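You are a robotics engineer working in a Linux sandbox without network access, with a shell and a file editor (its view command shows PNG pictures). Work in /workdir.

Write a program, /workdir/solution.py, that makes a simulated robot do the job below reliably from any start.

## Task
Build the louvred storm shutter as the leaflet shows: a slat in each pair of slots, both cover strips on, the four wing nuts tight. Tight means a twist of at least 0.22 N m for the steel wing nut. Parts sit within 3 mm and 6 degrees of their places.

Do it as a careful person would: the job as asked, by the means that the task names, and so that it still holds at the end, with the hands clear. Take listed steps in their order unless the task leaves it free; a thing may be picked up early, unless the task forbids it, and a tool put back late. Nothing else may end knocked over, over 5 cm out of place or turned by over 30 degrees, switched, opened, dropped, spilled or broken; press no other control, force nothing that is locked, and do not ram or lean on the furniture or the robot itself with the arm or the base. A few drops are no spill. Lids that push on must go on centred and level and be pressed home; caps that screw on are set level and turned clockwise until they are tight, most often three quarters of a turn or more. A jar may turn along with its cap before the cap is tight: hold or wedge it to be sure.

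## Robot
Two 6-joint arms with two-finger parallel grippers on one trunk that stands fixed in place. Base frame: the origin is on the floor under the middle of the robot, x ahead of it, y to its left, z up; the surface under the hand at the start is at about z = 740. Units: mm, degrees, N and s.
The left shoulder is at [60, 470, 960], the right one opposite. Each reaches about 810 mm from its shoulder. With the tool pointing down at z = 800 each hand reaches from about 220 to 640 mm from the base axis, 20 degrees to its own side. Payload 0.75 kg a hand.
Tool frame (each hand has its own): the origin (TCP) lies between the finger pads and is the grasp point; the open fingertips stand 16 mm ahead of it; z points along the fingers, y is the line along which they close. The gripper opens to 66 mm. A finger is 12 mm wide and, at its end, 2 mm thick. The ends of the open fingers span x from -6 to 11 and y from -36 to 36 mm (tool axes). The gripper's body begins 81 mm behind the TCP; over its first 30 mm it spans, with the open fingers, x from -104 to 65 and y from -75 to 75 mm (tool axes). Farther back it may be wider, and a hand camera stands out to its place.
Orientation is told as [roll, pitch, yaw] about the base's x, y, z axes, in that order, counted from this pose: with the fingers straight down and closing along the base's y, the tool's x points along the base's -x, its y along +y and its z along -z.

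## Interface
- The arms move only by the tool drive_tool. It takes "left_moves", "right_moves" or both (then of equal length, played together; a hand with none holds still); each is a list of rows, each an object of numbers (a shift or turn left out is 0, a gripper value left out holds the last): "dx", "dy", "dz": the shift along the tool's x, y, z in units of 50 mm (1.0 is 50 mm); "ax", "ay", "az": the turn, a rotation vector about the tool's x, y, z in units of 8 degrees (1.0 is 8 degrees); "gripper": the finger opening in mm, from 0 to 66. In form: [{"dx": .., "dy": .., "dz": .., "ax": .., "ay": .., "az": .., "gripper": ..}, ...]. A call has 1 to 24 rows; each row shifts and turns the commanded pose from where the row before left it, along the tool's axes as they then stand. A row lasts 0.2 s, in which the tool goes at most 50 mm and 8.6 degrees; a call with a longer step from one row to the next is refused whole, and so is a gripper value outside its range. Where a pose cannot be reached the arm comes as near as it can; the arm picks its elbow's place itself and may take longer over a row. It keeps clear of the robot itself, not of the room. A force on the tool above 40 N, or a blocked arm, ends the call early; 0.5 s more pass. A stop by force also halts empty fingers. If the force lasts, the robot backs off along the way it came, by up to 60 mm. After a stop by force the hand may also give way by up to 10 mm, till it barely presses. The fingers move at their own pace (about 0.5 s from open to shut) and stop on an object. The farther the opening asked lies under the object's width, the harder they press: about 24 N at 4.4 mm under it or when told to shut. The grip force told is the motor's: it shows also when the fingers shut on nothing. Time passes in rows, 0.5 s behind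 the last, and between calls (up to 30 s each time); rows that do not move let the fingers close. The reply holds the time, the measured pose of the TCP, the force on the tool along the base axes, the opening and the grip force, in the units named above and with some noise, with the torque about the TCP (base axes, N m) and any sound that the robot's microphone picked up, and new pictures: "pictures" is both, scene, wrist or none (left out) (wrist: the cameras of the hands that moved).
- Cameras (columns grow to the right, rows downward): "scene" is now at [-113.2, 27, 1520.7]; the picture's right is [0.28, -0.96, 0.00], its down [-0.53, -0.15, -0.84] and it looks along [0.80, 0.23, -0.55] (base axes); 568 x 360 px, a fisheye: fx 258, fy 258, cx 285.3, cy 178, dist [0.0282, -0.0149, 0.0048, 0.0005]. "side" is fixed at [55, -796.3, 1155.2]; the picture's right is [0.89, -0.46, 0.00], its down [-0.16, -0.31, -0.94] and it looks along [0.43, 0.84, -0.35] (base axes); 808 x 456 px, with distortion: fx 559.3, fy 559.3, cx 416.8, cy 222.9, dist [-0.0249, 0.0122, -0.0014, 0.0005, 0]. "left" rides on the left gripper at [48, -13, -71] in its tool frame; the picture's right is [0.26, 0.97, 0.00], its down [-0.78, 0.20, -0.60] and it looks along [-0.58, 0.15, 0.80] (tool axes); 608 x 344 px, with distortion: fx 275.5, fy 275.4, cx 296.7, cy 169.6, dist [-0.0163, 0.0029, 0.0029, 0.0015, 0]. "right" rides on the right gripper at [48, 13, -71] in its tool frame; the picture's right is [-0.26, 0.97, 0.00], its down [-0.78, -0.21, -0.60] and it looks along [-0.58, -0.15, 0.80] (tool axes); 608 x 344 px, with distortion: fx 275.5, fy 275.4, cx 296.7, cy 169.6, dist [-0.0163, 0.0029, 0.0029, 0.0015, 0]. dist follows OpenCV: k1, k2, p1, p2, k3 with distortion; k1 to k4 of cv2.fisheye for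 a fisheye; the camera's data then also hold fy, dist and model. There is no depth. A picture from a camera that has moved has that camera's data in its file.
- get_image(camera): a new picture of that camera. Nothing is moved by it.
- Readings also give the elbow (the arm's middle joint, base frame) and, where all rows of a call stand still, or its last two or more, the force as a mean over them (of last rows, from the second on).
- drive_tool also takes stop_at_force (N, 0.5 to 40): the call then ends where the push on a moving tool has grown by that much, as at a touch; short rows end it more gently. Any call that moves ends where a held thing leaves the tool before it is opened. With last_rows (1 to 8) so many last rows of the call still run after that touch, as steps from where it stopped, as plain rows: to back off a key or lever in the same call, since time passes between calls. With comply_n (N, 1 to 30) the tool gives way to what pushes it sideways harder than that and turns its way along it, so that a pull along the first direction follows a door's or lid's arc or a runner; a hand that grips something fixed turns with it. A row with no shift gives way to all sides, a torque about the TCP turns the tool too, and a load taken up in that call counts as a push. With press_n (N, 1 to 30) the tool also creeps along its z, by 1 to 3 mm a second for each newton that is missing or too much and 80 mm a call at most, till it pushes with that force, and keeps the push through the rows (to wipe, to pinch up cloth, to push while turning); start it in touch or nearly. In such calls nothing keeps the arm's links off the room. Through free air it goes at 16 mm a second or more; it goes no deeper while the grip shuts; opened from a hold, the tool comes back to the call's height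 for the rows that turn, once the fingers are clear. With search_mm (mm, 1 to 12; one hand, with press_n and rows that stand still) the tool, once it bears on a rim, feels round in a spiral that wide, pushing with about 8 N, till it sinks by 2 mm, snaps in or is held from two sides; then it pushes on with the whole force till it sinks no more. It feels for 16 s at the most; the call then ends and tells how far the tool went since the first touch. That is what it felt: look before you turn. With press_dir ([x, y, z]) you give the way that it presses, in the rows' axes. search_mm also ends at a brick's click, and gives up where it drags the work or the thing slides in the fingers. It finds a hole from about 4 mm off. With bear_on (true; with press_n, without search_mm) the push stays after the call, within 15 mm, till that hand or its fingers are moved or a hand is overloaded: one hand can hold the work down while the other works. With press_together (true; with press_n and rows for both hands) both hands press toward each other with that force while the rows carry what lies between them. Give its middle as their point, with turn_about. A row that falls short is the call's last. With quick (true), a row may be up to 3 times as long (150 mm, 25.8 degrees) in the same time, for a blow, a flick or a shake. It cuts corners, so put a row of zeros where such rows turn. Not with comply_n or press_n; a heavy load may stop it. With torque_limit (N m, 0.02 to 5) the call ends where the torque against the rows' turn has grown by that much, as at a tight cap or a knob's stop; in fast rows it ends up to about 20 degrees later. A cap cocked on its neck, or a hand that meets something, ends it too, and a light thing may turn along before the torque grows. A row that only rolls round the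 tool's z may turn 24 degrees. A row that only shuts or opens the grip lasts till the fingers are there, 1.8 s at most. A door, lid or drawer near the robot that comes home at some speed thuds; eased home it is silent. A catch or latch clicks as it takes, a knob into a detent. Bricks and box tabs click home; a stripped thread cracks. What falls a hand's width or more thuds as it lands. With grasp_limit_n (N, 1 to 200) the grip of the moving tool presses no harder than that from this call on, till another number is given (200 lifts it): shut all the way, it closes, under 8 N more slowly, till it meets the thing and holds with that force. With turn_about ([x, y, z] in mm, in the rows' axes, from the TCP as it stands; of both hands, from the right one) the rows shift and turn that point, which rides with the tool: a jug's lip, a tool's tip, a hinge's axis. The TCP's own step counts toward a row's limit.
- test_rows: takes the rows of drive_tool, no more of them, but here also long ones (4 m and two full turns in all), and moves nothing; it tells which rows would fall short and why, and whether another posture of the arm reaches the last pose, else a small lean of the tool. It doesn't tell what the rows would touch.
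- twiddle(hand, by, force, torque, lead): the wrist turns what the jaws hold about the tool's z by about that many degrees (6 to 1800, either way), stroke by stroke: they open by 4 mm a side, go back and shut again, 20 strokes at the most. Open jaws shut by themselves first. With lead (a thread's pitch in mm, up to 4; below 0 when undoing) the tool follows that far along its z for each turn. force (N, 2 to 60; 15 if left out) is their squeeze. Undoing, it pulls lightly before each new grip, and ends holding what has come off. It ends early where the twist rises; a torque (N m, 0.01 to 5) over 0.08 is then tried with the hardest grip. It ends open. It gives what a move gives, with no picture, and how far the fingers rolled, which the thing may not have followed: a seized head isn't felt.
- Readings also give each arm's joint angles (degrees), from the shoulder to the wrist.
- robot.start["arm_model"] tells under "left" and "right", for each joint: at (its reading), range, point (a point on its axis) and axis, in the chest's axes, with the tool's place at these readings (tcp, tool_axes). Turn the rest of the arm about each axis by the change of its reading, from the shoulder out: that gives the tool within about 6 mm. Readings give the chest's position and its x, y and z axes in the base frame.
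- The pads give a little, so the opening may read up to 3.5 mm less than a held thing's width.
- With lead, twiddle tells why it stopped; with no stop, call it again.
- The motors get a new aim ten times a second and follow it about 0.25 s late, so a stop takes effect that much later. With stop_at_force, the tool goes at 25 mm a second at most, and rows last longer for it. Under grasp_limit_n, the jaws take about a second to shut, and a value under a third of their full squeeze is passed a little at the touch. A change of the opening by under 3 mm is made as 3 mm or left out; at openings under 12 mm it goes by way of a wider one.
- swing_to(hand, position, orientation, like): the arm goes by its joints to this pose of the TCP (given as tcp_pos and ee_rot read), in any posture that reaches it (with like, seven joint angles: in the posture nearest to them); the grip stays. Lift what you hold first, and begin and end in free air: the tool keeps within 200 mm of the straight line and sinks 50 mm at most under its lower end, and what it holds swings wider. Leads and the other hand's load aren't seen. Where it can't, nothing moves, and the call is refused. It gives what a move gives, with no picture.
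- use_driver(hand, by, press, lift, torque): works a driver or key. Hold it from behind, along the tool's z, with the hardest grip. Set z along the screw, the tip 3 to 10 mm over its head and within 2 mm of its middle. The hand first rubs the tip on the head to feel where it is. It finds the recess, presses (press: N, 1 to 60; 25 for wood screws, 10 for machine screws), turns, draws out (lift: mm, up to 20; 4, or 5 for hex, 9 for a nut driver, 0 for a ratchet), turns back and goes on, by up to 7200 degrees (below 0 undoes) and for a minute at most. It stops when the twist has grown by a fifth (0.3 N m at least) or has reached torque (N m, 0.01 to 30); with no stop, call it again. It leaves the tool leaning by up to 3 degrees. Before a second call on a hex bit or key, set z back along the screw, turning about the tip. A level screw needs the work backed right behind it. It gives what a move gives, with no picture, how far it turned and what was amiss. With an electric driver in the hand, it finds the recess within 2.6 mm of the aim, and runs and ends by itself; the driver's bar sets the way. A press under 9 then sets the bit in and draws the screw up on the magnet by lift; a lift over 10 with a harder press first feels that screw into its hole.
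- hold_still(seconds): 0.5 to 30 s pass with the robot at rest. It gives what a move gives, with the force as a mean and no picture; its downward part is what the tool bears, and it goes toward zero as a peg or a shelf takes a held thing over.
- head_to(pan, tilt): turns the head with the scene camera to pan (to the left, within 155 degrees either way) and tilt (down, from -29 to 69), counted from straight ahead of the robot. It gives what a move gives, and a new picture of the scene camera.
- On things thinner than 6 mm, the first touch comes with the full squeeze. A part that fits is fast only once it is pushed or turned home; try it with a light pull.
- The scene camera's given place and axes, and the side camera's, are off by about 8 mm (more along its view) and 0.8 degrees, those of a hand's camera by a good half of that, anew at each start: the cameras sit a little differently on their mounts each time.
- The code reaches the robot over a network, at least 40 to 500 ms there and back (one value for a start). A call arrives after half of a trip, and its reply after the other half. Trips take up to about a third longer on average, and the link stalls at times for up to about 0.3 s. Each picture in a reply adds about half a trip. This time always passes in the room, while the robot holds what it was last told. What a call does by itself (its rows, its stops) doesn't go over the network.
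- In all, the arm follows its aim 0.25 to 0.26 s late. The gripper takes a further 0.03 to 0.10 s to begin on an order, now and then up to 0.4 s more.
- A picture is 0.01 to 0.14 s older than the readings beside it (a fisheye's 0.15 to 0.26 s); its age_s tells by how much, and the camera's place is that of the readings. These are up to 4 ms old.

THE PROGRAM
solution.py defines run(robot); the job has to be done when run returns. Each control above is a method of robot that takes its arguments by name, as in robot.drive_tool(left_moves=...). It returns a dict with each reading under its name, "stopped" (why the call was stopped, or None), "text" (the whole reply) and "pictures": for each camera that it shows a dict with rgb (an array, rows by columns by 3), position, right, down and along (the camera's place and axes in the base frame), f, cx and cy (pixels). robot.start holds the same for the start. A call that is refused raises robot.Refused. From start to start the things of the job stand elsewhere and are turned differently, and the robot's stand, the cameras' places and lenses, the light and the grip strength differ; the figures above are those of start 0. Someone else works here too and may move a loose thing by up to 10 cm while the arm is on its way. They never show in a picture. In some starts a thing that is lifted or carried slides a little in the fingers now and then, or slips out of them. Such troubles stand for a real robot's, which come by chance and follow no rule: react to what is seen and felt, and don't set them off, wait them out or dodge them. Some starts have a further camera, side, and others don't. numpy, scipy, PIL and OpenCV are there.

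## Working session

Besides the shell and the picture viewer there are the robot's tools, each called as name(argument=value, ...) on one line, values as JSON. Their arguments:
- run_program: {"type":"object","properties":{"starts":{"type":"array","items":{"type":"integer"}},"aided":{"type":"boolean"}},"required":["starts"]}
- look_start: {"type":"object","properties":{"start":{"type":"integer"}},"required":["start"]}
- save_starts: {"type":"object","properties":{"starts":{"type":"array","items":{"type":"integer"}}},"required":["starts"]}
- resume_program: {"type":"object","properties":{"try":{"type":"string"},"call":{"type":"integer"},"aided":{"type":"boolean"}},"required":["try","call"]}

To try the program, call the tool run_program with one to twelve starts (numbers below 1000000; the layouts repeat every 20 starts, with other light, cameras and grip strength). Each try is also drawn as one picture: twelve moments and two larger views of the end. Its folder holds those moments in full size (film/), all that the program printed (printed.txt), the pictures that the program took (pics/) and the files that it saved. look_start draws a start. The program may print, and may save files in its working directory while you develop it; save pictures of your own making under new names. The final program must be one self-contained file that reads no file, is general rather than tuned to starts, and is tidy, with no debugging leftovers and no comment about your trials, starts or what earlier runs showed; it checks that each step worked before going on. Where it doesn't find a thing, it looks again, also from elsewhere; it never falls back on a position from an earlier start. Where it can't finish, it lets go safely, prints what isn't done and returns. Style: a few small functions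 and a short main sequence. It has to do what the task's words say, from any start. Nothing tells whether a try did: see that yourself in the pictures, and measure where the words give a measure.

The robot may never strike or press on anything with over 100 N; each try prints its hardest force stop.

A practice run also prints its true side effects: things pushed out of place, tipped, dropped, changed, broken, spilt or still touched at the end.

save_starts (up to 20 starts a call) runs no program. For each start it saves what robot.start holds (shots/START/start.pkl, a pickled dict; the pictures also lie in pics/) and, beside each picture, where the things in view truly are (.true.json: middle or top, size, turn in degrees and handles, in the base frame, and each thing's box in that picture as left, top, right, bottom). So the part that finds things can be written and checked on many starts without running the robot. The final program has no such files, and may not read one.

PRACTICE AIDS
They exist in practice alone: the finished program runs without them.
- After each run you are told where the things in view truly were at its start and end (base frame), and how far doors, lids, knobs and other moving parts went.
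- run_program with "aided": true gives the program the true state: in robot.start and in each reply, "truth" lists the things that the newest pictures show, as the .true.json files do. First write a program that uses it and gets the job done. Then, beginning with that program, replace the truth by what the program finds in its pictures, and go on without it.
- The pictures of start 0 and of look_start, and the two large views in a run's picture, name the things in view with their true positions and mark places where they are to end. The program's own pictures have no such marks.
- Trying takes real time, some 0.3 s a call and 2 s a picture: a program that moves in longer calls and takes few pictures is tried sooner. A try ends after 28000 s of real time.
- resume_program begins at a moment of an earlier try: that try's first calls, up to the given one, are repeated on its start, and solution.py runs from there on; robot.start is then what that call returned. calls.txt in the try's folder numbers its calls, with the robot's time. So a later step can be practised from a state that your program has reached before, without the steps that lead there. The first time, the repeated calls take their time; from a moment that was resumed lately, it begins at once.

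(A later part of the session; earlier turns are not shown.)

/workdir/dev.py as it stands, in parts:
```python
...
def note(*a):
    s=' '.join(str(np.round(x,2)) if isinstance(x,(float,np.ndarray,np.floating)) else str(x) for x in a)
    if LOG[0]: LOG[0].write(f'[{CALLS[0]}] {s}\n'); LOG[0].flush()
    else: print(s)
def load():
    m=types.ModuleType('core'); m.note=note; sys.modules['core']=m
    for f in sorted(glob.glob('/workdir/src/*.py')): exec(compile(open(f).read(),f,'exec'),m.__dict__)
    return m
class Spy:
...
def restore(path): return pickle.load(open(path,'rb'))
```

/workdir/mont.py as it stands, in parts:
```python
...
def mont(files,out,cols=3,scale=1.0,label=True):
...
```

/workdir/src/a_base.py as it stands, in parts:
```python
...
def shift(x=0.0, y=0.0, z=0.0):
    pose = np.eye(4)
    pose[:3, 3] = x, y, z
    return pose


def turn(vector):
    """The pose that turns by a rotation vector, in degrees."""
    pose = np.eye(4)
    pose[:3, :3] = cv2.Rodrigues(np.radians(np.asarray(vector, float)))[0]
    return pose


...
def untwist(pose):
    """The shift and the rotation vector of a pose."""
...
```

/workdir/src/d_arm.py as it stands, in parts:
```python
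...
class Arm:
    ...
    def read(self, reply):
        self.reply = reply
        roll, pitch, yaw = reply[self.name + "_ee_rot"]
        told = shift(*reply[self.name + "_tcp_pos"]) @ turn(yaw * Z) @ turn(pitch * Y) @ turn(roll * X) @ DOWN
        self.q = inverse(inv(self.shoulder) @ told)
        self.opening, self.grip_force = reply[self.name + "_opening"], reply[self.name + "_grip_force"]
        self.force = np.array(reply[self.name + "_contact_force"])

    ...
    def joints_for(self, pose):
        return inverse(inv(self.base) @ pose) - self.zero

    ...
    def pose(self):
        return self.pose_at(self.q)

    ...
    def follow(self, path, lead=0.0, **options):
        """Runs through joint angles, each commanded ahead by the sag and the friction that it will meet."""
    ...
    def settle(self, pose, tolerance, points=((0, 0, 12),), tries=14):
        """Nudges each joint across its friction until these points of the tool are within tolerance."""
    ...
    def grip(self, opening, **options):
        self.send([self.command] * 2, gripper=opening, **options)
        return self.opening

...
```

```bash
cd /workdir; cat src/d_arm.py src/e_calib.py dev.py; cat solution.py
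```

```text
# ---------------------------------------------------------------- the arms

UPPER_ARM, UPPER_ARM_SET, FOREARM, HAND = 305.85, 11.22, 300.05, 199.7
LOWEST, HIGHEST = np.array([-120, -60, 26, -150, 16, -170]), np.array([120, 67, 165, 150, 121, 170])
FRICTION = np.array([0.22, 0.55, 0.3, 0.15, 0.2, 0.3])


def forward(q):
    """The tool's pose, seen from the shoulder, at six joint angles."""
    elbow = turn(q[0] * Z) @ turn((q[1] + UPPER_ARM_SET) * Y) @ shift(z=UPPER_ARM)
    wrist = elbow @ turn((q[2] - UPPER_ARM_SET) * Y) @ shift(z=FOREARM)
    return wrist @ turn(q[3] * Z) @ turn(q[4] * Y) @ turn(q[5] * Z) @ shift(z=HAND)


def inverse(pose):
    """The joint angles, elbow up, for a pose seen from the shoulder; the arm stretches where it is too short."""
    wrist = pose[:3, 3] - HAND * pose[:3, 2]
    d = norm(wrist)
    slope = np.degrees(np.arccos(wrist[2] / d))
    upper = slope - np.degrees(np.arccos(min(1, (UPPER_ARM**2 + d * d - FOREARM**2) / (2 * UPPER_ARM * d))))
    fore = slope + np.degrees(np.arccos(min(1, (FOREARM**2 + d * d - UPPER_ARM**2) / (2 * FOREARM * d))))
    r = (turn(heading(wrist) * Z) @ turn(fore * Y)).T @ pose
    return np.array([heading(wrist), upper - UPPER_ARM_SET, fore - upper + UPPER_ARM_SET,
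                     heading(r[:2, 2]), np.degrees(np.arccos(np.clip(r[2, 2], -1, 1))), heading((-r[2, 0], r[2, 1]))])


def sag(q):
    """How far the arm's weight bends each joint from its command."""
    upper, fore = np.sin(np.radians([q[1] + UPPER_ARM_SET, q[1] + q[2]]))
    return np.array([0, 1.2 * upper + 0.7 * fore, 0, 0, 0, 0])


class Arm:
    """One arm, commanded by joint angles. Its true pose is the reading corrected by base, zero and mount."""

    def __init__(self, robot, name):
        self.robot, self.name = robot, name
        self.side = 1 if name == "left" else -1
        self.shoulder = shift(60, 470 * self.side, 960)
        self.base, self.zero = self.shoulder, np.zeros(6)
        self.read(robot.start)
        self.mount = inv(self.shoulder @ forward(self.q)) @ told_pose(robot.start["pictures"][name])
        self.command, self.bias = self.q, sag(self.q)

    def read(self, reply):
        self.reply = reply
        roll, pitch, yaw = reply[self.name + "_ee_rot"]
        told = shift(*reply[self.name + "_tcp_pos"]) @ turn(yaw * Z) @ turn(pitch * Y) @ turn(roll * X) @ DOWN
        self.q = inverse(inv(self.shoulder) @ told)
        self.opening, self.grip_force = reply[self.name + "_opening"], reply[self.name + "_grip_force"]
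        self.force = np.array(reply[self.name + "_contact_force"])

    def pose_at(self, q):
        return self.base @ forward(q + self.zero)

    def joints_for(self, pose):
        return inverse(inv(self.base) @ pose) - self.zero

    @property
    def pose(self):
        return self.pose_at(self.q)

    def slack(self, pose):
        """The degrees left to the nearest joint limit at this pose; below zero it is out of reach."""
        q = self.joints_for(pose)
        return min((q - LOWEST).min(), (HIGHEST - q).min())

    def send(self, commands, gripper=None, **options):
        """Plays joint commands, one to a row."""
        poses = [forward(c) for c in [self.command, *commands]]
        steps = [untwist(inv(a) @ b) / np.repeat([50, 8], 3) for a, b in zip(poses, poses[1:])]
        rows = [dict(zip(("dx", "dy", "dz", "ax", "ay", "az"), step.tolist())) for step in steps]
        if gripper is not None:
            rows[0]["gripper"] = float(gripper)
        for i in range(0, len(rows), 24):
            self.read(self.robot.drive_tool(**{self.name + "_moves": rows[i:i + 24]}, **options))
            if self.reply["stopped"]:
                self.command = self.q - sag(self.q) + self.bias
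                return False
        self.command = commands[-1]
        return True

    def follow(self, path, lead=0.0, **options):
        """Runs through joint angles, each commanded ahead by the sag and the friction that it will meet."""
        commands, before = [], self.q
        for q in path:
            commands.append(q - sag(q) + self.bias + FRICTION * np.tanh((q - before) / 0.05) + lead)
            before = q
        rows, last = [], self.command
        for command in commands:
            count = 1
            while True:
                part = [last + (command - last) * (i + 1) / count for i in range(count)]
                steps = np.array([untwist(inv(forward(a)) @ forward(b)) for a, b in zip([last, *part], part)])
                if norm(steps[:, :3], axis=1).max() < 48 and norm(steps[:, 3:], axis=1).max() < 8.4:
                    break
                count += 1
            rows, last = rows + part, command
        return self.send(rows, **options)

    def swing(self, pose, **options):
        """Goes to a pose by the joints."""
        return self.follow([self.joints_for(pose)], **options)

    def line(self, pose, step=20, **options):
        """Goes straight to a pose, by step mm a row."""
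        start = self.pose
        gap = untwist(inv(start) @ pose)
        count = int(max(norm(gap[:3]) / step, norm(gap[3:]) / 8)) + 1
        return self.follow([self.joints_for(between(start, pose, (i + 1) / count)) for i in range(count)], **options)

    def miss(self, pose, points):
        return norm(apply(self.pose, points) - apply(pose, points), axis=1).max()

    def settle(self, pose, tolerance, points=((0, 0, 12),), tries=14):
        """Nudges each joint across its friction until these points of the tool are within tolerance."""
        target, boost = self.joints_for(pose), np.zeros(6)
        for _ in range(tries):
            if self.miss(pose, points) < tolerance:
                return True
            before, error = self.q, target - self.q
            way, active = np.sign(error), abs(error) > [0.06, 0.06, 0.1, 0.15, 0.15, 0.15]
            self.send([np.where(active, target + (FRICTION + boost) * way, before) - sag(target) + self.bias])
            moved = active & ((self.q - before) * way > 0.1)
            self.bias = self.bias + 0.7 * moved * (self.command - self.q + sag(target) - FRICTION * way - self.bias)
            boost = np.where(active & ~moved, boost + 0.1, 0)
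        return self.miss(pose, points) < tolerance

    def grip(self, opening, **options):
        self.send([self.command] * 2, gripper=opening, **options)
        return self.opening

    def look(self):
        picture = self.robot.get_image(camera=self.name)["pictures"][self.name]
        return View(picture, self.pose @ self.mount)

    def park(self, **options):
        self.follow([np.array([50 * self.side, -25, 105, 0, 95, 0.0])], **options)

    def rest(self):
        self.read(self.robot.hold_still(seconds=0.5))

    def travel(self, pose):
        self.swing(pose)


# ---------------------------------------------------------------- calibration on the frame

FRAME = Model(frame_edges(), FRAME_BARS, TEAL)
FREE = (50, 50, 50, 10, 10, 10)


def is_teal(rgb):
    return (rgb @ np.float32(TEAL) > 0.25 * rgb[..., 1] + 2).astype(np.float32)


def best_rectangle(image, template, angles):
    """The score, middle (row, column) and angle at which the template best covers the image."""
    size = int(np.hypot(*template.shape)) | 1
    best = (-np.inf, None, None)
    for angle in angles:
        matrix = cv2.getRotationMatrix2D(((template.shape[1] - 1) / 2, (template.shape[0] - 1) / 2), float(angle), 1)
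        matrix[:, 2] += (size - np.array(template.shape[::-1])) / 2
        cover = cv2.filter2D(image, -1, cv2.warpAffine(template, matrix, (size, size)), borderType=cv2.BORDER_CONSTANT)
        _, score, _, place = cv2.minMaxLoc(cover)
        if score > best[0]:
            best = (score, np.array(place[::-1]), angle)
    return best[0] / template.clip(0).sum(), best[1], best[2]


def find_frame(robot):
    """The frame's pose in the base frame, by the head camera."""
    for pan, tilt in ((0, 52), (20, 60), (-20, 42)):
        picture = robot.head_to(pan=pan, tilt=tilt)["pictures"]["scene"]
        view = View(picture, told_pose(picture))
        low, step = np.array([100, -600]), 4
        teal = view.from_above(is_teal(view.rgb), low, (900, 600), TABLE + 30, step)
        ring = np.ones((252 // step, 368 // step), np.float32)
        ring[12:-12, 10:-10] = -0.3
        score, middle, yaw = best_rectangle(teal, ring, range(-40, 41, 2))
        if score > 0.5:
            rough = shift(*(low + step * middle), TABLE) @ turn(yaw * Z)
            return FRAME.fit([view], rough, (20, 20, 0, 0, 0, 3), (4, 3, 2, 2)).pose
    raise Failed("the frame is not to be seen")


def frame_in(view):
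    """The frame's fit in a hand camera's picture whose pose may be several degrees off."""
    small = cv2.resize(view.rgb, None, fx=0.25, fy=0.25, interpolation=cv2.INTER_AREA)
    free = cv2.resize(view.covered, small.shape[1::-1], interpolation=cv2.INTER_NEAREST) == 0
    teal, best = np.pad((2 * is_teal(small) - 1) * free, 12), (-np.inf, None)
    for roll in (-6, -3, 0, 3, 6):
        rolled = view.pose @ turn(roll * Z) @ inv(view.pose)
        _, score, _, place = cv2.minMaxLoc(cv2.matchTemplate(teal, FRAME.outline(view, rolled, 0.25), cv2.TM_CCORR))
        if score > best[0]:
            pan, tilt = np.degrees((np.array(place) - 12) * 3.6 / view.lens["f"])
            best = (score, view.pose @ turn((-tilt, pan, 0)) @ inv(view.pose) @ rolled)
    return FRAME.fit([view], best[1], FREE, (14, 10, 7, 5, 3, 2.5, 2.5))


def calibration_postures(arm, count):
    """Postures, as unlike each other as can be, in which the hand's camera has a good view of the frame."""
    random, found = np.random.default_rng(0), []
    lens = View(arm.robot.start["pictures"][arm.name], None)
    while len(found) < 120:
        roll, pitch, yaw = random.uniform((-50, -35, -130), (50, 40, 130))
        pose = shift(*random.uniform((-260, -300, 130), (20, 300, 270))) @ turn(yaw * Z) @ turn(pitch * Y) @ turn(roll * X) @ DOWN
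        lens.pose = pose @ arm.mount
        if arm.slack(pose) > 6 and lens.pose[2, 3] > 170 and (pose - arm.base)[0, 3] > 190:
            pixels = lens.project(FRAME.points[::8])
            if (lens.inside(pixels) & (sample(lens.covered, pixels[None])[0] == 0)).mean() > 0.5:
                found.append(arm.joints_for(pose))
    found = np.array(found)
    scaled, chosen = found / found.std(0), [0]
    while len(chosen) < count:
        chosen.append(norm(scaled[:, None] - scaled[chosen], axis=2).min(1).argmax())
    rest, order = [found[i] for i in chosen], [arm.q]
    while rest:
        order.append(rest.pop(int(np.argmin([abs(q - order[-1]).max() for q in rest]))))
    return order[1:]


def solve_calibration(arm, sightings, base, mount):
    """Fits the arm's base, joint zeros and camera mount to sightings (joints, view, fit); returns their misfits."""
    spread = np.repeat([20, 2, 3, 4, 0.5], [3, 3, 6, 3, 3])
    floor = np.diag(np.repeat([0.3, 0.05], 3) ** 2)
    cameras = [inv(fit.pose) @ view.pose for _, view, fit in sightings]
    weights = []
    for camera, (_, _, fit) in zip(cameras, sightings):
        carry = np.stack([untwist(inv(camera) @ twist(1e-3 * e) @ camera) * 1e3 for e in np.eye(6)], 1)
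        doubt = carry @ inv(fit.information + 1e-4 * np.eye(6)) @ carry.T
        weights.append(np.linalg.cholesky(inv(doubt + floor)).T)

    def misfit(x):
        arm.base, arm.zero, arm.mount = base @ twist(x[:6]), x[6:12], mount @ twist(x[12:])
        errors = [w @ untwist(inv(arm.pose_at(s[0]) @ arm.mount) @ camera) for s, camera, w in zip(sightings, cameras, weights)]
        return np.concatenate([*errors, x / spread])

    solution = least_squares(misfit, np.zeros(18), loss="soft_l1", x_scale=spread, ftol=1e-4)
    return norm(misfit(solution.x)[:-18].reshape(-1, 6), axis=1)


def calibrate(arm):
    """Finds where the hand truly is, from views of the frame in many postures."""
    base, mount, shots = arm.base, arm.mount, []
    for q in calibration_postures(arm, 16):
        arm.travel(arm.pose_at(q))
        arm.rest()
        shots.append((arm.q, arm.look()))
    sightings = [(q, view, frame_in(view)) for q, view in shots]
    for _ in range(2):
        good = [s for s in sightings if s[2].share > 0.6 and s[2].hits > 100]
        if len(good) < 6:
            raise Failed(f"the {arm.name} hand's camera does not find the frame")
        misfits = solve_calibration(arm, good, base, mount)
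        for q, view in shots:
            view.pose = arm.pose_at(q) @ arm.mount
        sightings = [(q, view, FRAME.fit([view], np.eye(4), FREE, (4, 2.5, 2))) for q, view in shots]
    note("calib", arm.name, len(good), misfits, arm.zero, untwist(inv(base) @ arm.base), untwist(inv(mount) @ arm.mount))
    if np.median(misfits) > 4:
        raise Failed(f"the {arm.name} arm's views of the frame do not agree")
"""Development helpers: joins the source parts, logs, checkpoints."""
import glob, pickle, sys, os, types, numpy as np
np.set_printoptions(suppress=True, linewidth=170, precision=2)
LOG=[None]; CALLS=[0]
def note(*a):
    s=' '.join(str(np.round(x,2)) if isinstance(x,(float,np.ndarray,np.floating)) else str(x) for x in a)
    if LOG[0]: LOG[0].write(f'[{CALLS[0]}] {s}\n'); LOG[0].flush()
    else: print(s)
def load():
    m=types.ModuleType('core'); m.note=note; sys.modules['core']=m
    for f in sorted(glob.glob('/workdir/src/*.py')): exec(compile(open(f).read(),f,'exec'),m.__dict__)
    return m
class Spy:
    def __init__(s,robot,calls=0):
        s._r=robot; s.start=robot.start; s.Refused=robot.Refused; CALLS[0]=calls; LOG[0]=open('log.txt','w'); s.last=robot.start
    def __getattr__(s,n):
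        def f(**k):
            CALLS[0]+=1; r=getattr(s._r,n)(**k)
            if 'left_tcp_pos' in r: s.last=r
            if r.get('stopped'): note('STOP',n,r['stopped'])
            if 'sound' in r or 'heard' in r: note('SOUND',r.get('sound'),r.get('heard'))
            return r
        return f
    def __getstate__(s): return {}
    def __setstate__(s,d): pass
def save(name,obj):
    pickle.dump((CALLS[0],obj),open(name+'.pkl','wb')); note('checkpoint',name,CALLS[0])
def restore(path): return pickle.load(open(path,'rb'))
import sys,pickle; sys.path.insert(0,'/workdir')
import dev; from dev import note
c=dev.load(); from core import *
def run(robot):
    n,(F,L,R)=dev.restore('/workdir/runs/007_start4/calib.pkl')
    robot=dev.Spy(robot,n); L.robot=R.robot=robot
    def nuts(r): return [(t['centre'],t['yaw'],t['tilt']) for t in r.get('truth',[]) if 'nut' in t['name'] and t['centre'][2]>770]
    # stiffness against the table
    T=shift(-30,-420,30)@DOWN; R.swing(shift(z=80)@T,gripper=0); R.line(T); R.settle(T,1)
    st=[]
    for d in range(0,60,4):
        R.follow([R.joints_for(shift(z=-d)@T)]); R.rest(); st.append((R.command,R.q,R.reply))
        note('push',d,R.pose[:3,3],R.command+sag(R.q)-R.q,R.reply['right_mean force'])
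        if abs(R.force[2])>22: break
    R.line(shift(z=60)@T); R.grip(66)
    N=shift(85,-418,0)@turn(-67*Z); shots=[]
    for yaw,pitch,h in((0,0,40),(60,0,35),(120,0,35),(90,25,45),(0,25,45)):
        T=N@turn(yaw*Z)@shift(-10,0,h)@turn(pitch*Y)@DOWN
        R.swing(T); R.rest(); shots.append(R.look())
    G=N@shift(z=7)@DOWN@shift(-3,0,-11)
    R.swing(shift(z=30)@G,gripper=32); R.settle(shift(z=15)@G,1); R.line(G,5); note(R.settle(G,.8),untwist(inv(G)@R.pose))
    shots.append(R.look()); note('grip',R.grip(0),R.grip_force,untwist(inv(G)@R.pose)); held=inv(R.pose)@N
    R.line(shift(z=100)@G); R.rest(); shots.append(R.look()); note(R.opening)
    S=shift(-108,-120,63.5)@turn(-60*Z)
    R.swing(shift(z=30)@S@inv(held)); R.line(shift(z=4)@S@inv(held),5); note(R.settle(shift(z=3)@S@inv(held),.6),untwist(inv(S)@R.pose@held))
    shots.append(R.look())
    dev.save('above',(F,L,R,held,S))
    for d in(0,-3,-6,-9,-12):
        R.follow([R.joints_for(shift(z=d)@S@inv(held))]); note('down',d,untwist(inv(S)@R.pose@held),R.force)
    shots.append(R.look())
    dev.save('on',(F,L,R,held,S))
    q=R.command
    for k in range(1,6):
        R.send([q+[0,0,0,0,0,(k-1)*10+5*i] for i in(1,2)]); r=robot.get_image(camera='right'); note('turn',R.q[5],untwist(inv(S)@R.pose@held),R.reply['right_moment'],nuts(r))
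    pickle.dump((shots,st),open('shots.pkl','wb'))
```

```bash
cd /workdir; cat runs/008_start4/log.txt | cut -c1-220; ls runs/008_start4 runs/008_start4/pics | head -50
```

```text
[113] push 0 [ -29.89 -419.82   30.67] [ 0.03  0.7  -0.42 -2.07  0.51  1.81] [-0.14, -0.78, 0.22]
[115] push 4 [ -29.57 -420.24   25.22] [-0.01  0.99 -0.22 -1.84  0.26  1.36] [-1.35, -0.82, 0.72]
[117] push 8 [ -29.17 -419.34   21.43] [-0.17  1.02  0.13 -1.96  0.42  1.3 ] [-0.12, -0.12, 0.76]
[119] push 12 [ -29.78 -419.88   17.78] [-0.18  1.07  0.12 -1.95  0.09  1.69] [-0.36, -0.23, 0.82]
[121] push 16 [ -30.13 -420.1    15.98] [-0.26  1.48  0.15 -1.9  -0.35  1.62] [-3.79, -2.23, 10.13]
[123] push 20 [ -29.93 -420.2    15.88] [ 0.06  2.17 -0.1  -2.19 -1.06  1.61] [-8.88, -4.73, 25.36]
[150] True [-0.2   0.69 -0.17 -0.03 -0.02 -0.3 ]
[152] grip 16.0 24.0 [ 0.39  0.4  -0.18  0.07  0.08 -0.5 ]
[155] 16.0
[164] True [ 0.17  0.01  3.1  -0.09 -0.01 -0.21]
[165] checkpoint above 165
[166] down 0 [-0.42  0.65  0.81  0.03  0.1   0.17] [-0.2  0.1 -1. ]
[167] down -3 [-0.39  0.31 -0.5   0.02  0.09 -0.04] [-1.1 -1.1  3.9]
[168] down -6 [-0.34  0.4  -0.5   0.02  0.09 -0.04] [-1.3 -2.4  9.4]
[169] down -9 [-0.36  0.57 -0.61  0.12  0.09 -0.04] [-3.6 -5.9 16.8]
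[170] down -12 [-0.4   0.59 -0.59  0.12  0.19 -0.04] [-5.2 -8.5 19.8]
[171] checkpoint on 171
[173] turn 128.4 [-0.4   0.65 -0.59  0.13  0.2  -9.04] [-0.22, 0.15, 0.1] [([283.0, -69.0, 813.0], 108.0, 0)]
[175] turn 138.46 [ -0.52   0.84  -0.68   0.04   0.23 -19.14] [-0.07, 0.13, 0.08] [([283.0, -69.0, 813.0], 98.0, 0)]
[177] turn 148.36 [ -0.72   1.21  -0.85  -0.08   0.32 -29.14] [-0.02, 0.12, 0.11] [([283.0, -69.0, 813.0], 88.0, 0)]
[179] turn 158.39 [ -0.67   1.33  -0.96  -0.18   0.26 -39.14] [-0.01, 0.07, 0.08] [([283.0, -69.0, 813.0], 78.0, 0)]
[181] turn 168.65 [ -0.54   1.27  -0.77  -0.06   0.3  -49.26] [-0.08, 0.1, 0.08] [([283.0, -69.0, 813.0], 68.0, 0)]
runs/008_start4:
above.pkl
calls.txt
film
film.png
log.txt
on.pkl
pics
printed.txt
shots.pkl
solution.py

runs/008_start4/pics:
152_right.json
152_right.png
155_right.json
155_right.png
158_right.json
158_right.png
162_right.json
162_right.png
165_right.json
165_right.png
177_right.json
177_right.png
181_right.json
181_right.png
192_right.json
192_right.png
199_right.json
199_right.png
201_right.json
201_right.png
203_right.json
203_right.png
205_right.json
205_right.png
207_right.json
207_right.png
209_right.json
209_right.png
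```

```bash
cd /workdir; export OMP_NUM_THREADS=1 OPENBLAS_NUM_THREADS=1; cat mont.py crop.py; cat runs/008_start4/printed.txt | tail -30 | cut -c1-300; python -c "
from mont import mont
import glob
f=sorted(glob.glob('runs/008_start4/pics/*right.png'))
mont(f[:9],'v/a.png',3,1)
"
```

```text
import sys,cv2,numpy as np,os
def mont(files,out,cols=3,scale=1.0,label=True):
    ims=[]
    for f in files:
        im=cv2.imread(f) if isinstance(f,str) else f
        if scale!=1: im=cv2.resize(im,None,fx=scale,fy=scale,interpolation=cv2.INTER_CUBIC if scale>1 else cv2.INTER_AREA)
        im=np.ascontiguousarray(im)
        if label and isinstance(f,str): cv2.putText(im,os.path.basename(f)[:-4],(4,14),0,0.5,(0,0,255),1)
        ims.append(im)
    H=max(i.shape[0] for i in ims);W=max(i.shape[1] for i in ims)
    rows=(len(ims)+cols-1)//cols
    M=np.zeros((rows*H,cols*W,3),np.uint8)
    for k,i in enumerate(ims): M[k//cols*H:k//cols*H+i.shape[0],k%cols*W:k%cols*W+i.shape[1]]=i
    cv2.imwrite(out,M)
if __name__=='__main__':
    mont(sys.argv[4:],sys.argv[1],int(sys.argv[2]),float(sys.argv[3]))
import sys,cv2,numpy as np
def crop(f,x0,y0,x1,y1,s,gamma=0.7,grid=20):
    im=cv2.imread(f) if isinstance(f,str) else f
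    im=im[y0:y1,x0:x1]
    im=(255*(im/255.)**gamma).astype(np.uint8)
    im=cv2.resize(im,None,fx=s,fy=s,interpolation=cv2.INTER_CUBIC)
    if grid:
        for x in range((x0//grid+1)*grid,x1,grid):
            X=int((x-x0+.5)*s);cv2.line(im,(X,0),(X,8),(0,0,255),1);cv2.putText(im,str(x),(X-12,20),0,0.4,(0,0,255),1)
        for y in range((y0//grid+1)*grid,y1,grid):
            Y=int((y-y0+.5)*s);cv2.line(im,(0,Y),(8,Y),(0,0,255),1);cv2.putText(im,str(y),(10,Y+4),0,0.4,(0,0,255),1)
    return im
if __name__=='__main__':
    cv2.imwrite(sys.argv[1],crop(sys.argv[2],*map(int,sys.argv[3:8])))
```

View /workdir/v/a.png

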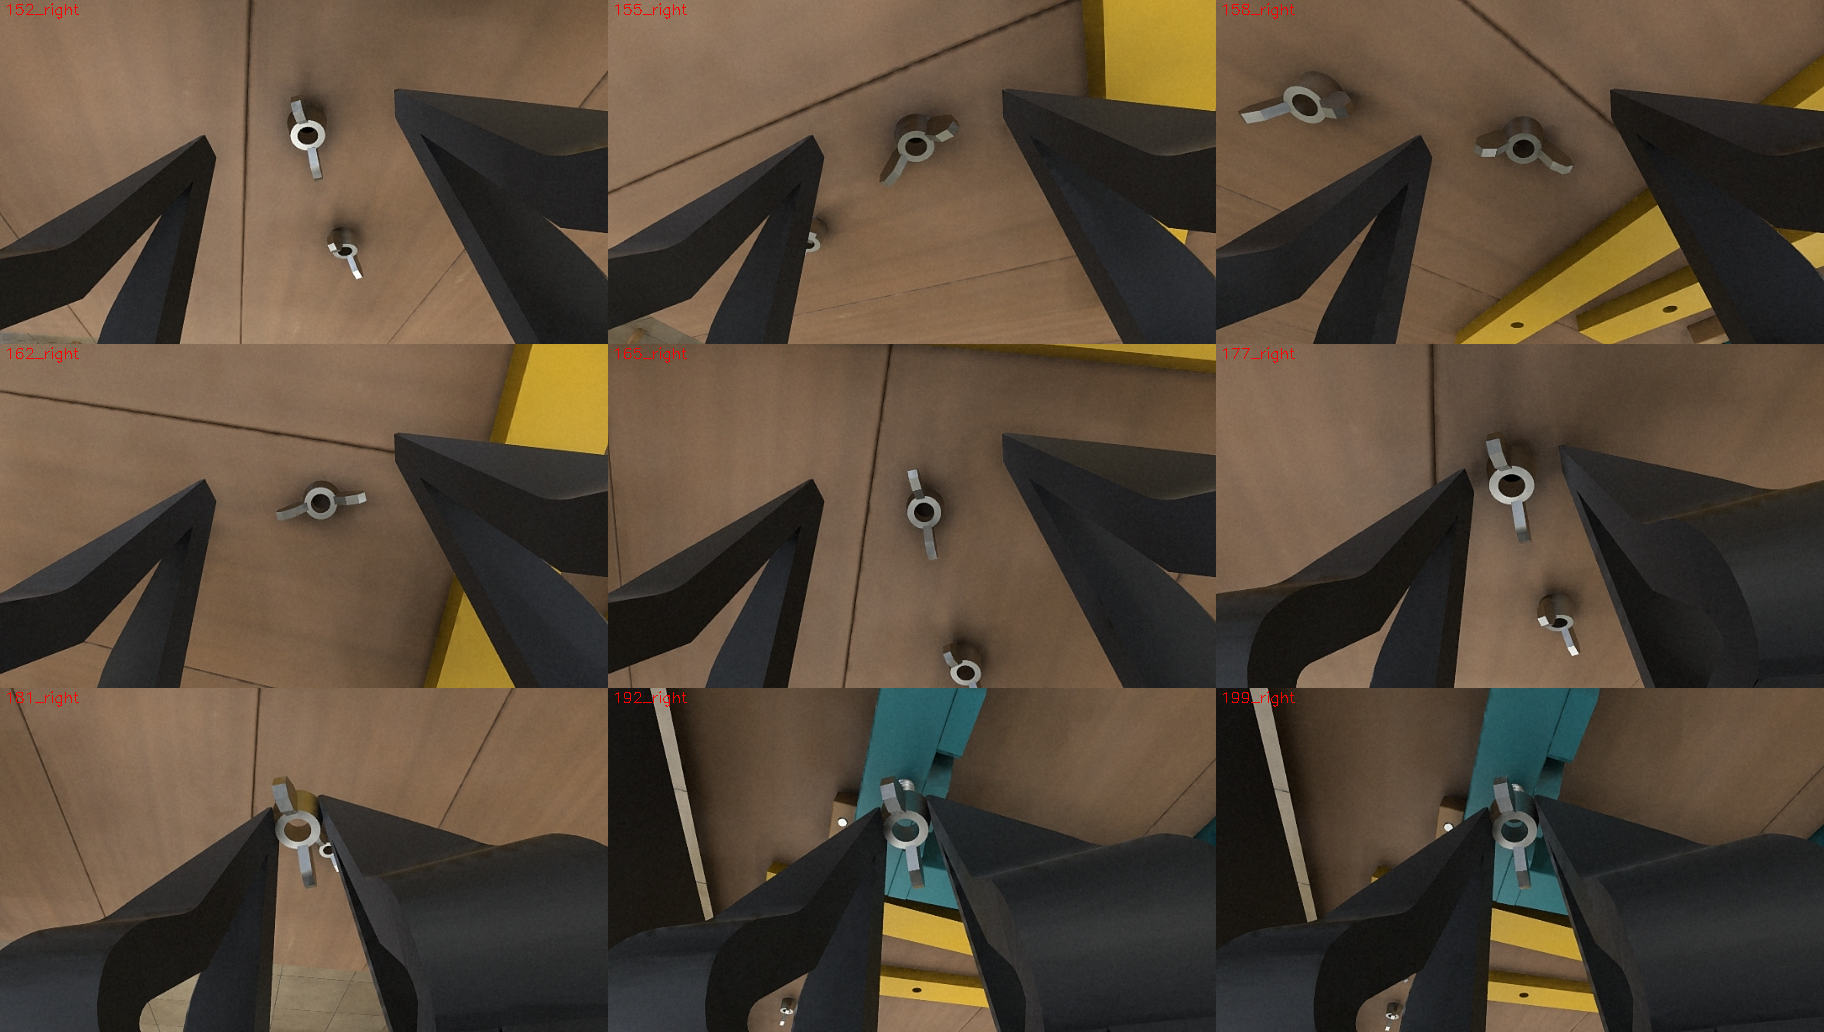

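View /workdir/start0/pics/000_scene.png

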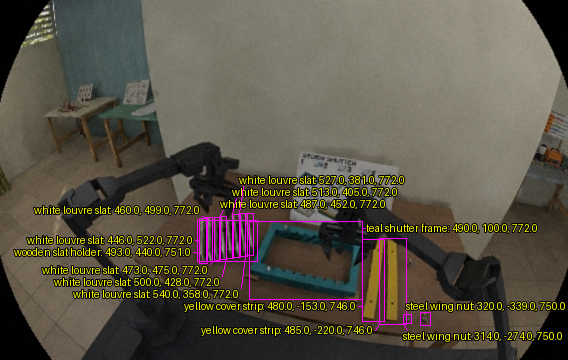

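```bash
cd /workdir; cat > solution.py <<'EOF'
import sys,pickle; sys.path.insert(0,'/workdir')
import dev; from dev import note
c=dev.load(); from core import *
def run(robot):
    n,(F,L,R,held,S)=dev.restore('/workdir/runs/008_start4/on.pkl')
    robot=dev.Spy(robot,n); L.robot=R.robot=robot
    def nuts():
        r=robot.get_image(camera='right')
        return [{k:v for k,v in t.items() if k not in('name','box','size')} for t in r.get('truth',[]) if 'nut' in t['name'] and t['centre'][2]>770]
    def state(tag): note(tag,untwist(inv(S)@R.pose@held),R.force,R.reply['right_moment'])
    a=0
    for da in(0,20,25,45):
        for k in range(int(da/5)):
            pass
        P=S@turn(-a*Z)
        if da:
            R.follow([R.joints_for(shift(z=-4)@S@turn(-(a+da*(i+1)/4)*Z)@inv(held)) for i in range(4)]); a+=da; P=S@turn(-a*Z); state(f'turned {a}')
        for d in(0,4,8):
            R.follow([R.joints_for(shift(z=d)@P@inv(held))]); state(f' lift {d}')
        note(nuts())
        R.settle(shift(z=1)@P@inv(held),.6,tries=4)
        R.follow([R.joints_for(shift(z=-4)@P@inv(held))]); state(' down')
    R.follow([R.joints_for(shift(z=-1)@P@inv(held))]); 
    R.grip(30); note('released',nuts())
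    for k in range(4):
        r=robot.twiddle(hand='right',by=360,lead=1.25,torque=0.3); R.read(r); note(r['text'][:600]); state('tw'); note(nuts())
EOF
```

```text
(no output)
```

resume_program(try="008_start4", call=171, aided=true)

```text
start 4: the program ran to its end; ended at 392 s after 50 calls; force stops 0; side effects: none; picture: runs/009_start4/film.png
truly, at the start (base frame, mm): white louvre slat middle [364.0, 506.0, 772.0], turned -80.0 degrees; white louvre slat middle [368.0, 479.0, 772.0], turned -80.0 degrees; white louvre slat middle [373.0, 452.0, 772.0], turned -80.0 degrees; white louvre slat middle [378.0, 426.0, 772.0], turned -80.0 degrees; white louvre slat middle [383.0, 399.0, 772.0], turned -80.0 degrees; white louvre slat middle [388.0, 373.0, 772.0], turned -80.0 degrees; white louvre slat middle [393.0, 346.0, 772.0], turned -80.0 degrees; white louvre slat middle [397.0, 320.0, 772.0], turned -80.0 degrees; yellow cover strip middle [393.0, -199.0, 746.0], turned -5.0 degrees; yellow cover strip middle [474.0, -282.0, 746.0], turned 3.0 degrees; steel wing nut middle [509.0, -443.0, 750.0], turned -49.0 degrees; steel wing nut middle [475.0, -368.0, 750.0], turned 113.0 degrees; steel wing nut middle [227.0, -375.0, 750.0], turned -100.0 degrees; steel wing nut middle [223.0, -282.0, 750.0], turned -170.0 degrees; teal shutter frame middle [390.0, 50.0, 772.0], turned -90.0 degrees; wooden slat holder middle [381.0, 413.0, 751.0], turned -80.0 degrees
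truly, at the end (base frame, mm): white louvre slat middle [364.0, 506.0, 772.0], turned -80.0 degrees; white louvre slat middle [368.0, 479.0, 772.0], turned -80.0 degrees; white louvre slat middle [373.0, 452.0, 772.0], turned -80.0 degrees; white louvre slat middle [378.0, 426.0, 772.0], turned -80.0 degrees; white louvre slat middle [383.0, 399.0, 772.0], turned -80.0 degrees; white louvre slat middle [388.0, 373.0, 772.0], turned -80.0 degrees; white louvre slat middle [393.0, 346.0, 772.0], turned -80.0 degrees; white louvre slat middle [397.0, 320.0, 772.0], turned -80.0 degrees; yellow cover strip middle [393.0, -199.0, 746.0], turned -5.0 degrees; yellow cover strip middle [474.0, -282.0, 746.0], turned 3.0 degrees; steel wing nut middle [509.0, -443.0, 750.0], turned -49.0 degrees; steel wing nut middle [281.0, -71.0, 809.0], turned 119.0 degrees; steel wing nut middle [227.0, -375.0, 750.0], turned -100.0 degrees; teal shutter frame middle [389.0, 49.0, 772.0], turned -90.0 degrees; leaflet middle [694.0, 100.0, 873.0], turned -84.0 degrees
```

```bash
cd /workdir; cat runs/009_start4/log.txt | cut -c1-700
```

```text
[172]  lift 0 [-0.34  0.4  -0.6   0.02  0.09 -0.04] [ 0.6  1.3 -4.1] [0.09, -0.01, 0.04]
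[173]  lift 4 [ 0.48 -0.63  2.98 -0.38 -0.21  0.09] [ 0.7  1.  -0.4] [-0.03, 0.03, -0.03]
[174]  lift 8 [ 1.04 -0.69  6.15 -0.19 -0.3  -0.19] [ 1.7  0.6 -1.3] [0.01, 0.0, 0.03]
[175] [{'centre': [282.0, -71.0, 820.0], 'yaw': 117.0, 'tilt': 0, 'foot_top_z': [810.0, 830.0]}]
[180]  down [ 0.53 -0.07 -0.43 -0.16 -0.11  0.37] [-2.8 -5.1 10.5] [-0.15, 0.17, -0.09]
[181] turned 20 [  0.37   0.22  -0.41  -0.22  -0.05 -19.52] [-1.7 -2.4  6.3] [-0.09, 0.04, 0.07]
[182]  lift 0 [  0.26   0.22  -0.42  -0.14  -0.07 -19.82] [-1.5 -0.7 -1.9] [-0.06, 0.09, 0.05]
[183]  lift 4 [  0.24   0.1   -0.44  -0.16  -0.18 -19.92] [ 0.6  2.4 -4.8] [0.03, 0.01, 0.05]
[184]  lift 8 [  0.55  -0.78   1.76  -0.63  -0.5  -19.89] [ 0.8  1.6 -7.3] [0.06, -0.03, 0.02]
[185] [{'centre': [282.0, -71.0, 815.0], 'yaw': 96.0, 'tilt': 0, 'foot_top_z': [805.0, 826.0]}]
[190]  down [ -0.04   0.61  -0.01   0.08   0.09 -20.13] [-3.7 -4.8 13.3] [0.0, 0.15, 0.07]
[191] turned 45 [ -0.28   0.69  -0.2    0.12   0.23 -44.55] [-1.9 -2.5  6.8] [0.02, 0.09, 0.06]
[192]  lift 0 [ -0.32   0.57  -0.21   0.08   0.13 -44.65] [-1.1 -1.  -1.3] [0.07, -0.04, 0.09]
[193]  lift 4 [  0.63  -0.47   0.54  -0.12  -0.35 -44.72] [ 0.1  0.3 -6.1] [0.08, -0.02, 0.03]
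[194]  lift 8 [  0.65  -0.65   1.25  -0.27  -0.42 -45.11] [ 1.8  3.2 -7.9] [0.14, -0.09, 0.08]
[195] [{'centre': [282.0, -71.0, 814.0], 'yaw': 71.0, 'tilt': 0, 'foot_top_z': [804.0, 824.0]}]
[199]  down [  0.26   0.49   0.3    0.26   0.35 -45.37] [-3.4 -5.2 15.1] [-0.01, 0.01, 0.05]
[201] turned 90 [  0.06   2.85   0.61   0.28   0.77 -89.82] [-2.8 -3.5  4.8] [0.01, 0.03, 0.06]
[202]  lift 0 [  0.07   2.76   0.6    0.2    0.53 -89.91] [ 0.3 -1.2  2. ] [0.06, -0.08, 0.09]
[203]  lift 4 [  0.46   1.91   0.89  -0.03   0.12 -90.18] [ 1.5  1.6 -5.5] [0.03, -0.08, 0.05]
[204]  lift 8 [  0.41   1.82   1.39  -0.03   0.12 -90.18] [ 2.   3.4 -8. ] [0.08, -0.05, -0.01]
[205] [{'centre': [282.0, -71.0, 814.0], 'yaw': 7.0, 'tilt': 0, 'foot_top_z': [804.0, 824.0]}]
[210]  down [  0.44   1.93   0.79   0.21   0.38 -89.8 ] [-1.7 -4.1 11.7] [-0.09, 0.01, -0.05]
[213] released [{'centre': [282.0, -71.0, 813.0], 'yaw': 7.0, 'tilt': 0, 'foot_top_z': [803.0, 823.0]}]
[214] time: 280.1
left_tcp_pos: [211.8, 655.0, 1103.4]
left_ee_rot: [-1.2, -4.2, 50.5]
left_contact_force: [0.3, 0.5, 0.0]
left_mean force: [-0.12, -0.08, 0.04]
left_moment: [-0.03, 0.01, 0.0]
left_opening: 66.0
left_grip_force: 0.1
left_joint angles: [-51.7, -24.8, 0.0, 106.2, 1.3, 94.5, -1.1]
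left_elbow: [16.0, 414.0, 1256.9]
right_tcp_pos: [286.2, -69.6, 818.6]
right_ee_rot: [-3.1, 0.3, 34.6]
right_contact_force: [-0.9, -2.4, 0.6]
right_mean force: [-1.13, -2.54, 0.68]
right_moment: [0.03, -0.02, 0.05]
right_opening: 46.0
right_grip_force: 0.0
right_joint angles: [61.7, 32.9, 0.0, 89.7, -3.1, 59.
[214] tw [ 0.9  -1.82 -1.24 -1.18  0.6  90.81] [-0.9 -2.4  0.6] [0.03, -0.02, 0.05]
[215] [{'centre': [282.0, -71.0, 812.0], 'yaw': 26.0, 'tilt': 0, 'foot_top_z': [802.0, 822.0]}]
[216] time: 315.4
left_tcp_pos: [211.8, 655.0, 1103.4]
left_ee_rot: [-1.2, -4.2, 50.5]
left_contact_force: [-0.5, -0.4, -0.1]
left_mean force: [0.16, 0.17, 0.02]
left_moment: [0.01, 0.01, 0.02]
left_opening: 66.0
left_grip_force: 0.1
left_joint angles: [-51.7, -24.8, 0.0, 106.2, 1.3, 94.5, -1.1]
left_elbow: [16.0, 414.0, 1256.9]
right_tcp_pos: [283.6, -71.1, 814.6]
right_ee_rot: [-3.2, 0.3, 34.9]
right_contact_force: [1.1, 1.0, -1.9]
right_mean force: [0.56, 0.67, -0.65]
right_moment: [0.01, 0.04, 0.04]
right_opening: 45.8
right_grip_force: 0.0
right_joint angles: [61.9, 32.9, 0.0, 90.5, -3.2, 58.3,
[216] tw [ 0.96 -4.79 -5.28 -1.27  0.48 91.07] [ 1.1  1.  -1.9] [0.01, 0.04, 0.04]
[217] [{'centre': [281.0, -71.0, 811.0], 'yaw': 58.0, 'tilt': 0, 'foot_top_z': [801.0, 821.0]}]
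[218] time: 358.0
left_tcp_pos: [211.8, 655.0, 1103.4]
left_ee_rot: [-1.2, -4.2, 50.5]
left_contact_force: [0.3, -0.9, -0.5]
left_mean force: [-0.03, 0.18, -0.14]
left_moment: [0.02, -0.01, 0.04]
left_opening: 66.0
left_grip_force: 0.0
left_joint angles: [-51.7, -24.8, 0.0, 106.2, 1.3, 94.5, -1.1]
left_elbow: [16.0, 414.0, 1256.9]
right_tcp_pos: [282.8, -70.5, 810.7]
right_ee_rot: [0.2, -2.5, -55.6]
right_contact_force: [2.3, 1.3, -0.6]
right_mean force: [1.16, 1.68, -0.58]
right_moment: [-0.02, 0.04, 0.03]
right_opening: 45.6
right_grip_force: 0.2
right_joint angles: [61.9, 32.9, 0.0, 91.4, -2.7, 5
[218] tw [-3.11 -2.69 -9.17 -0.65  0.04  0.52] [ 2.3  1.3 -0.6] [-0.02, 0.04, 0.03]
[219] [{'centre': [281.0, -71.0, 810.0], 'yaw': 102.0, 'tilt': 0, 'foot_top_z': [800.0, 820.0]}]
[220] time: 391.5
left_tcp_pos: [211.8, 655.0, 1103.4]
left_ee_rot: [-1.2, -4.2, 50.5]
left_contact_force: [0.3, 0.7, 0.3]
left_mean force: [-0.07, 0.01, 0.05]
left_moment: [0.01, 0.02, -0.03]
left_opening: 66.0
left_grip_force: 0.1
left_joint angles: [-51.7, -24.8, 0.0, 106.2, 1.3, 94.5, -1.1]
left_elbow: [16.0, 414.0, 1256.9]
right_tcp_pos: [284.1, -70.5, 809.4]
right_ee_rot: [0.3, -2.8, -56.0]
right_contact_force: [-0.1, -0.9, -0.8]
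right_mean force: [-0.77, -0.7, -0.5]
right_moment: [0.0, -0.05, 0.02]
right_opening: 45.8
right_grip_force: 0.1
right_joint angles: [61.8, 33.1, 0.0, 91.3, -3.1, 56.
[220] tw [ -2.34  -1.55 -10.54  -0.56  -0.26   0.12] [-0.1 -0.9 -0.8] [0.0, -0.05, 0.02]
[221] [{'centre': [281.0, -71.0, 809.0], 'yaw': 119.0, 'tilt': 0, 'foot_top_z': [799.0, 819.0]}]
```

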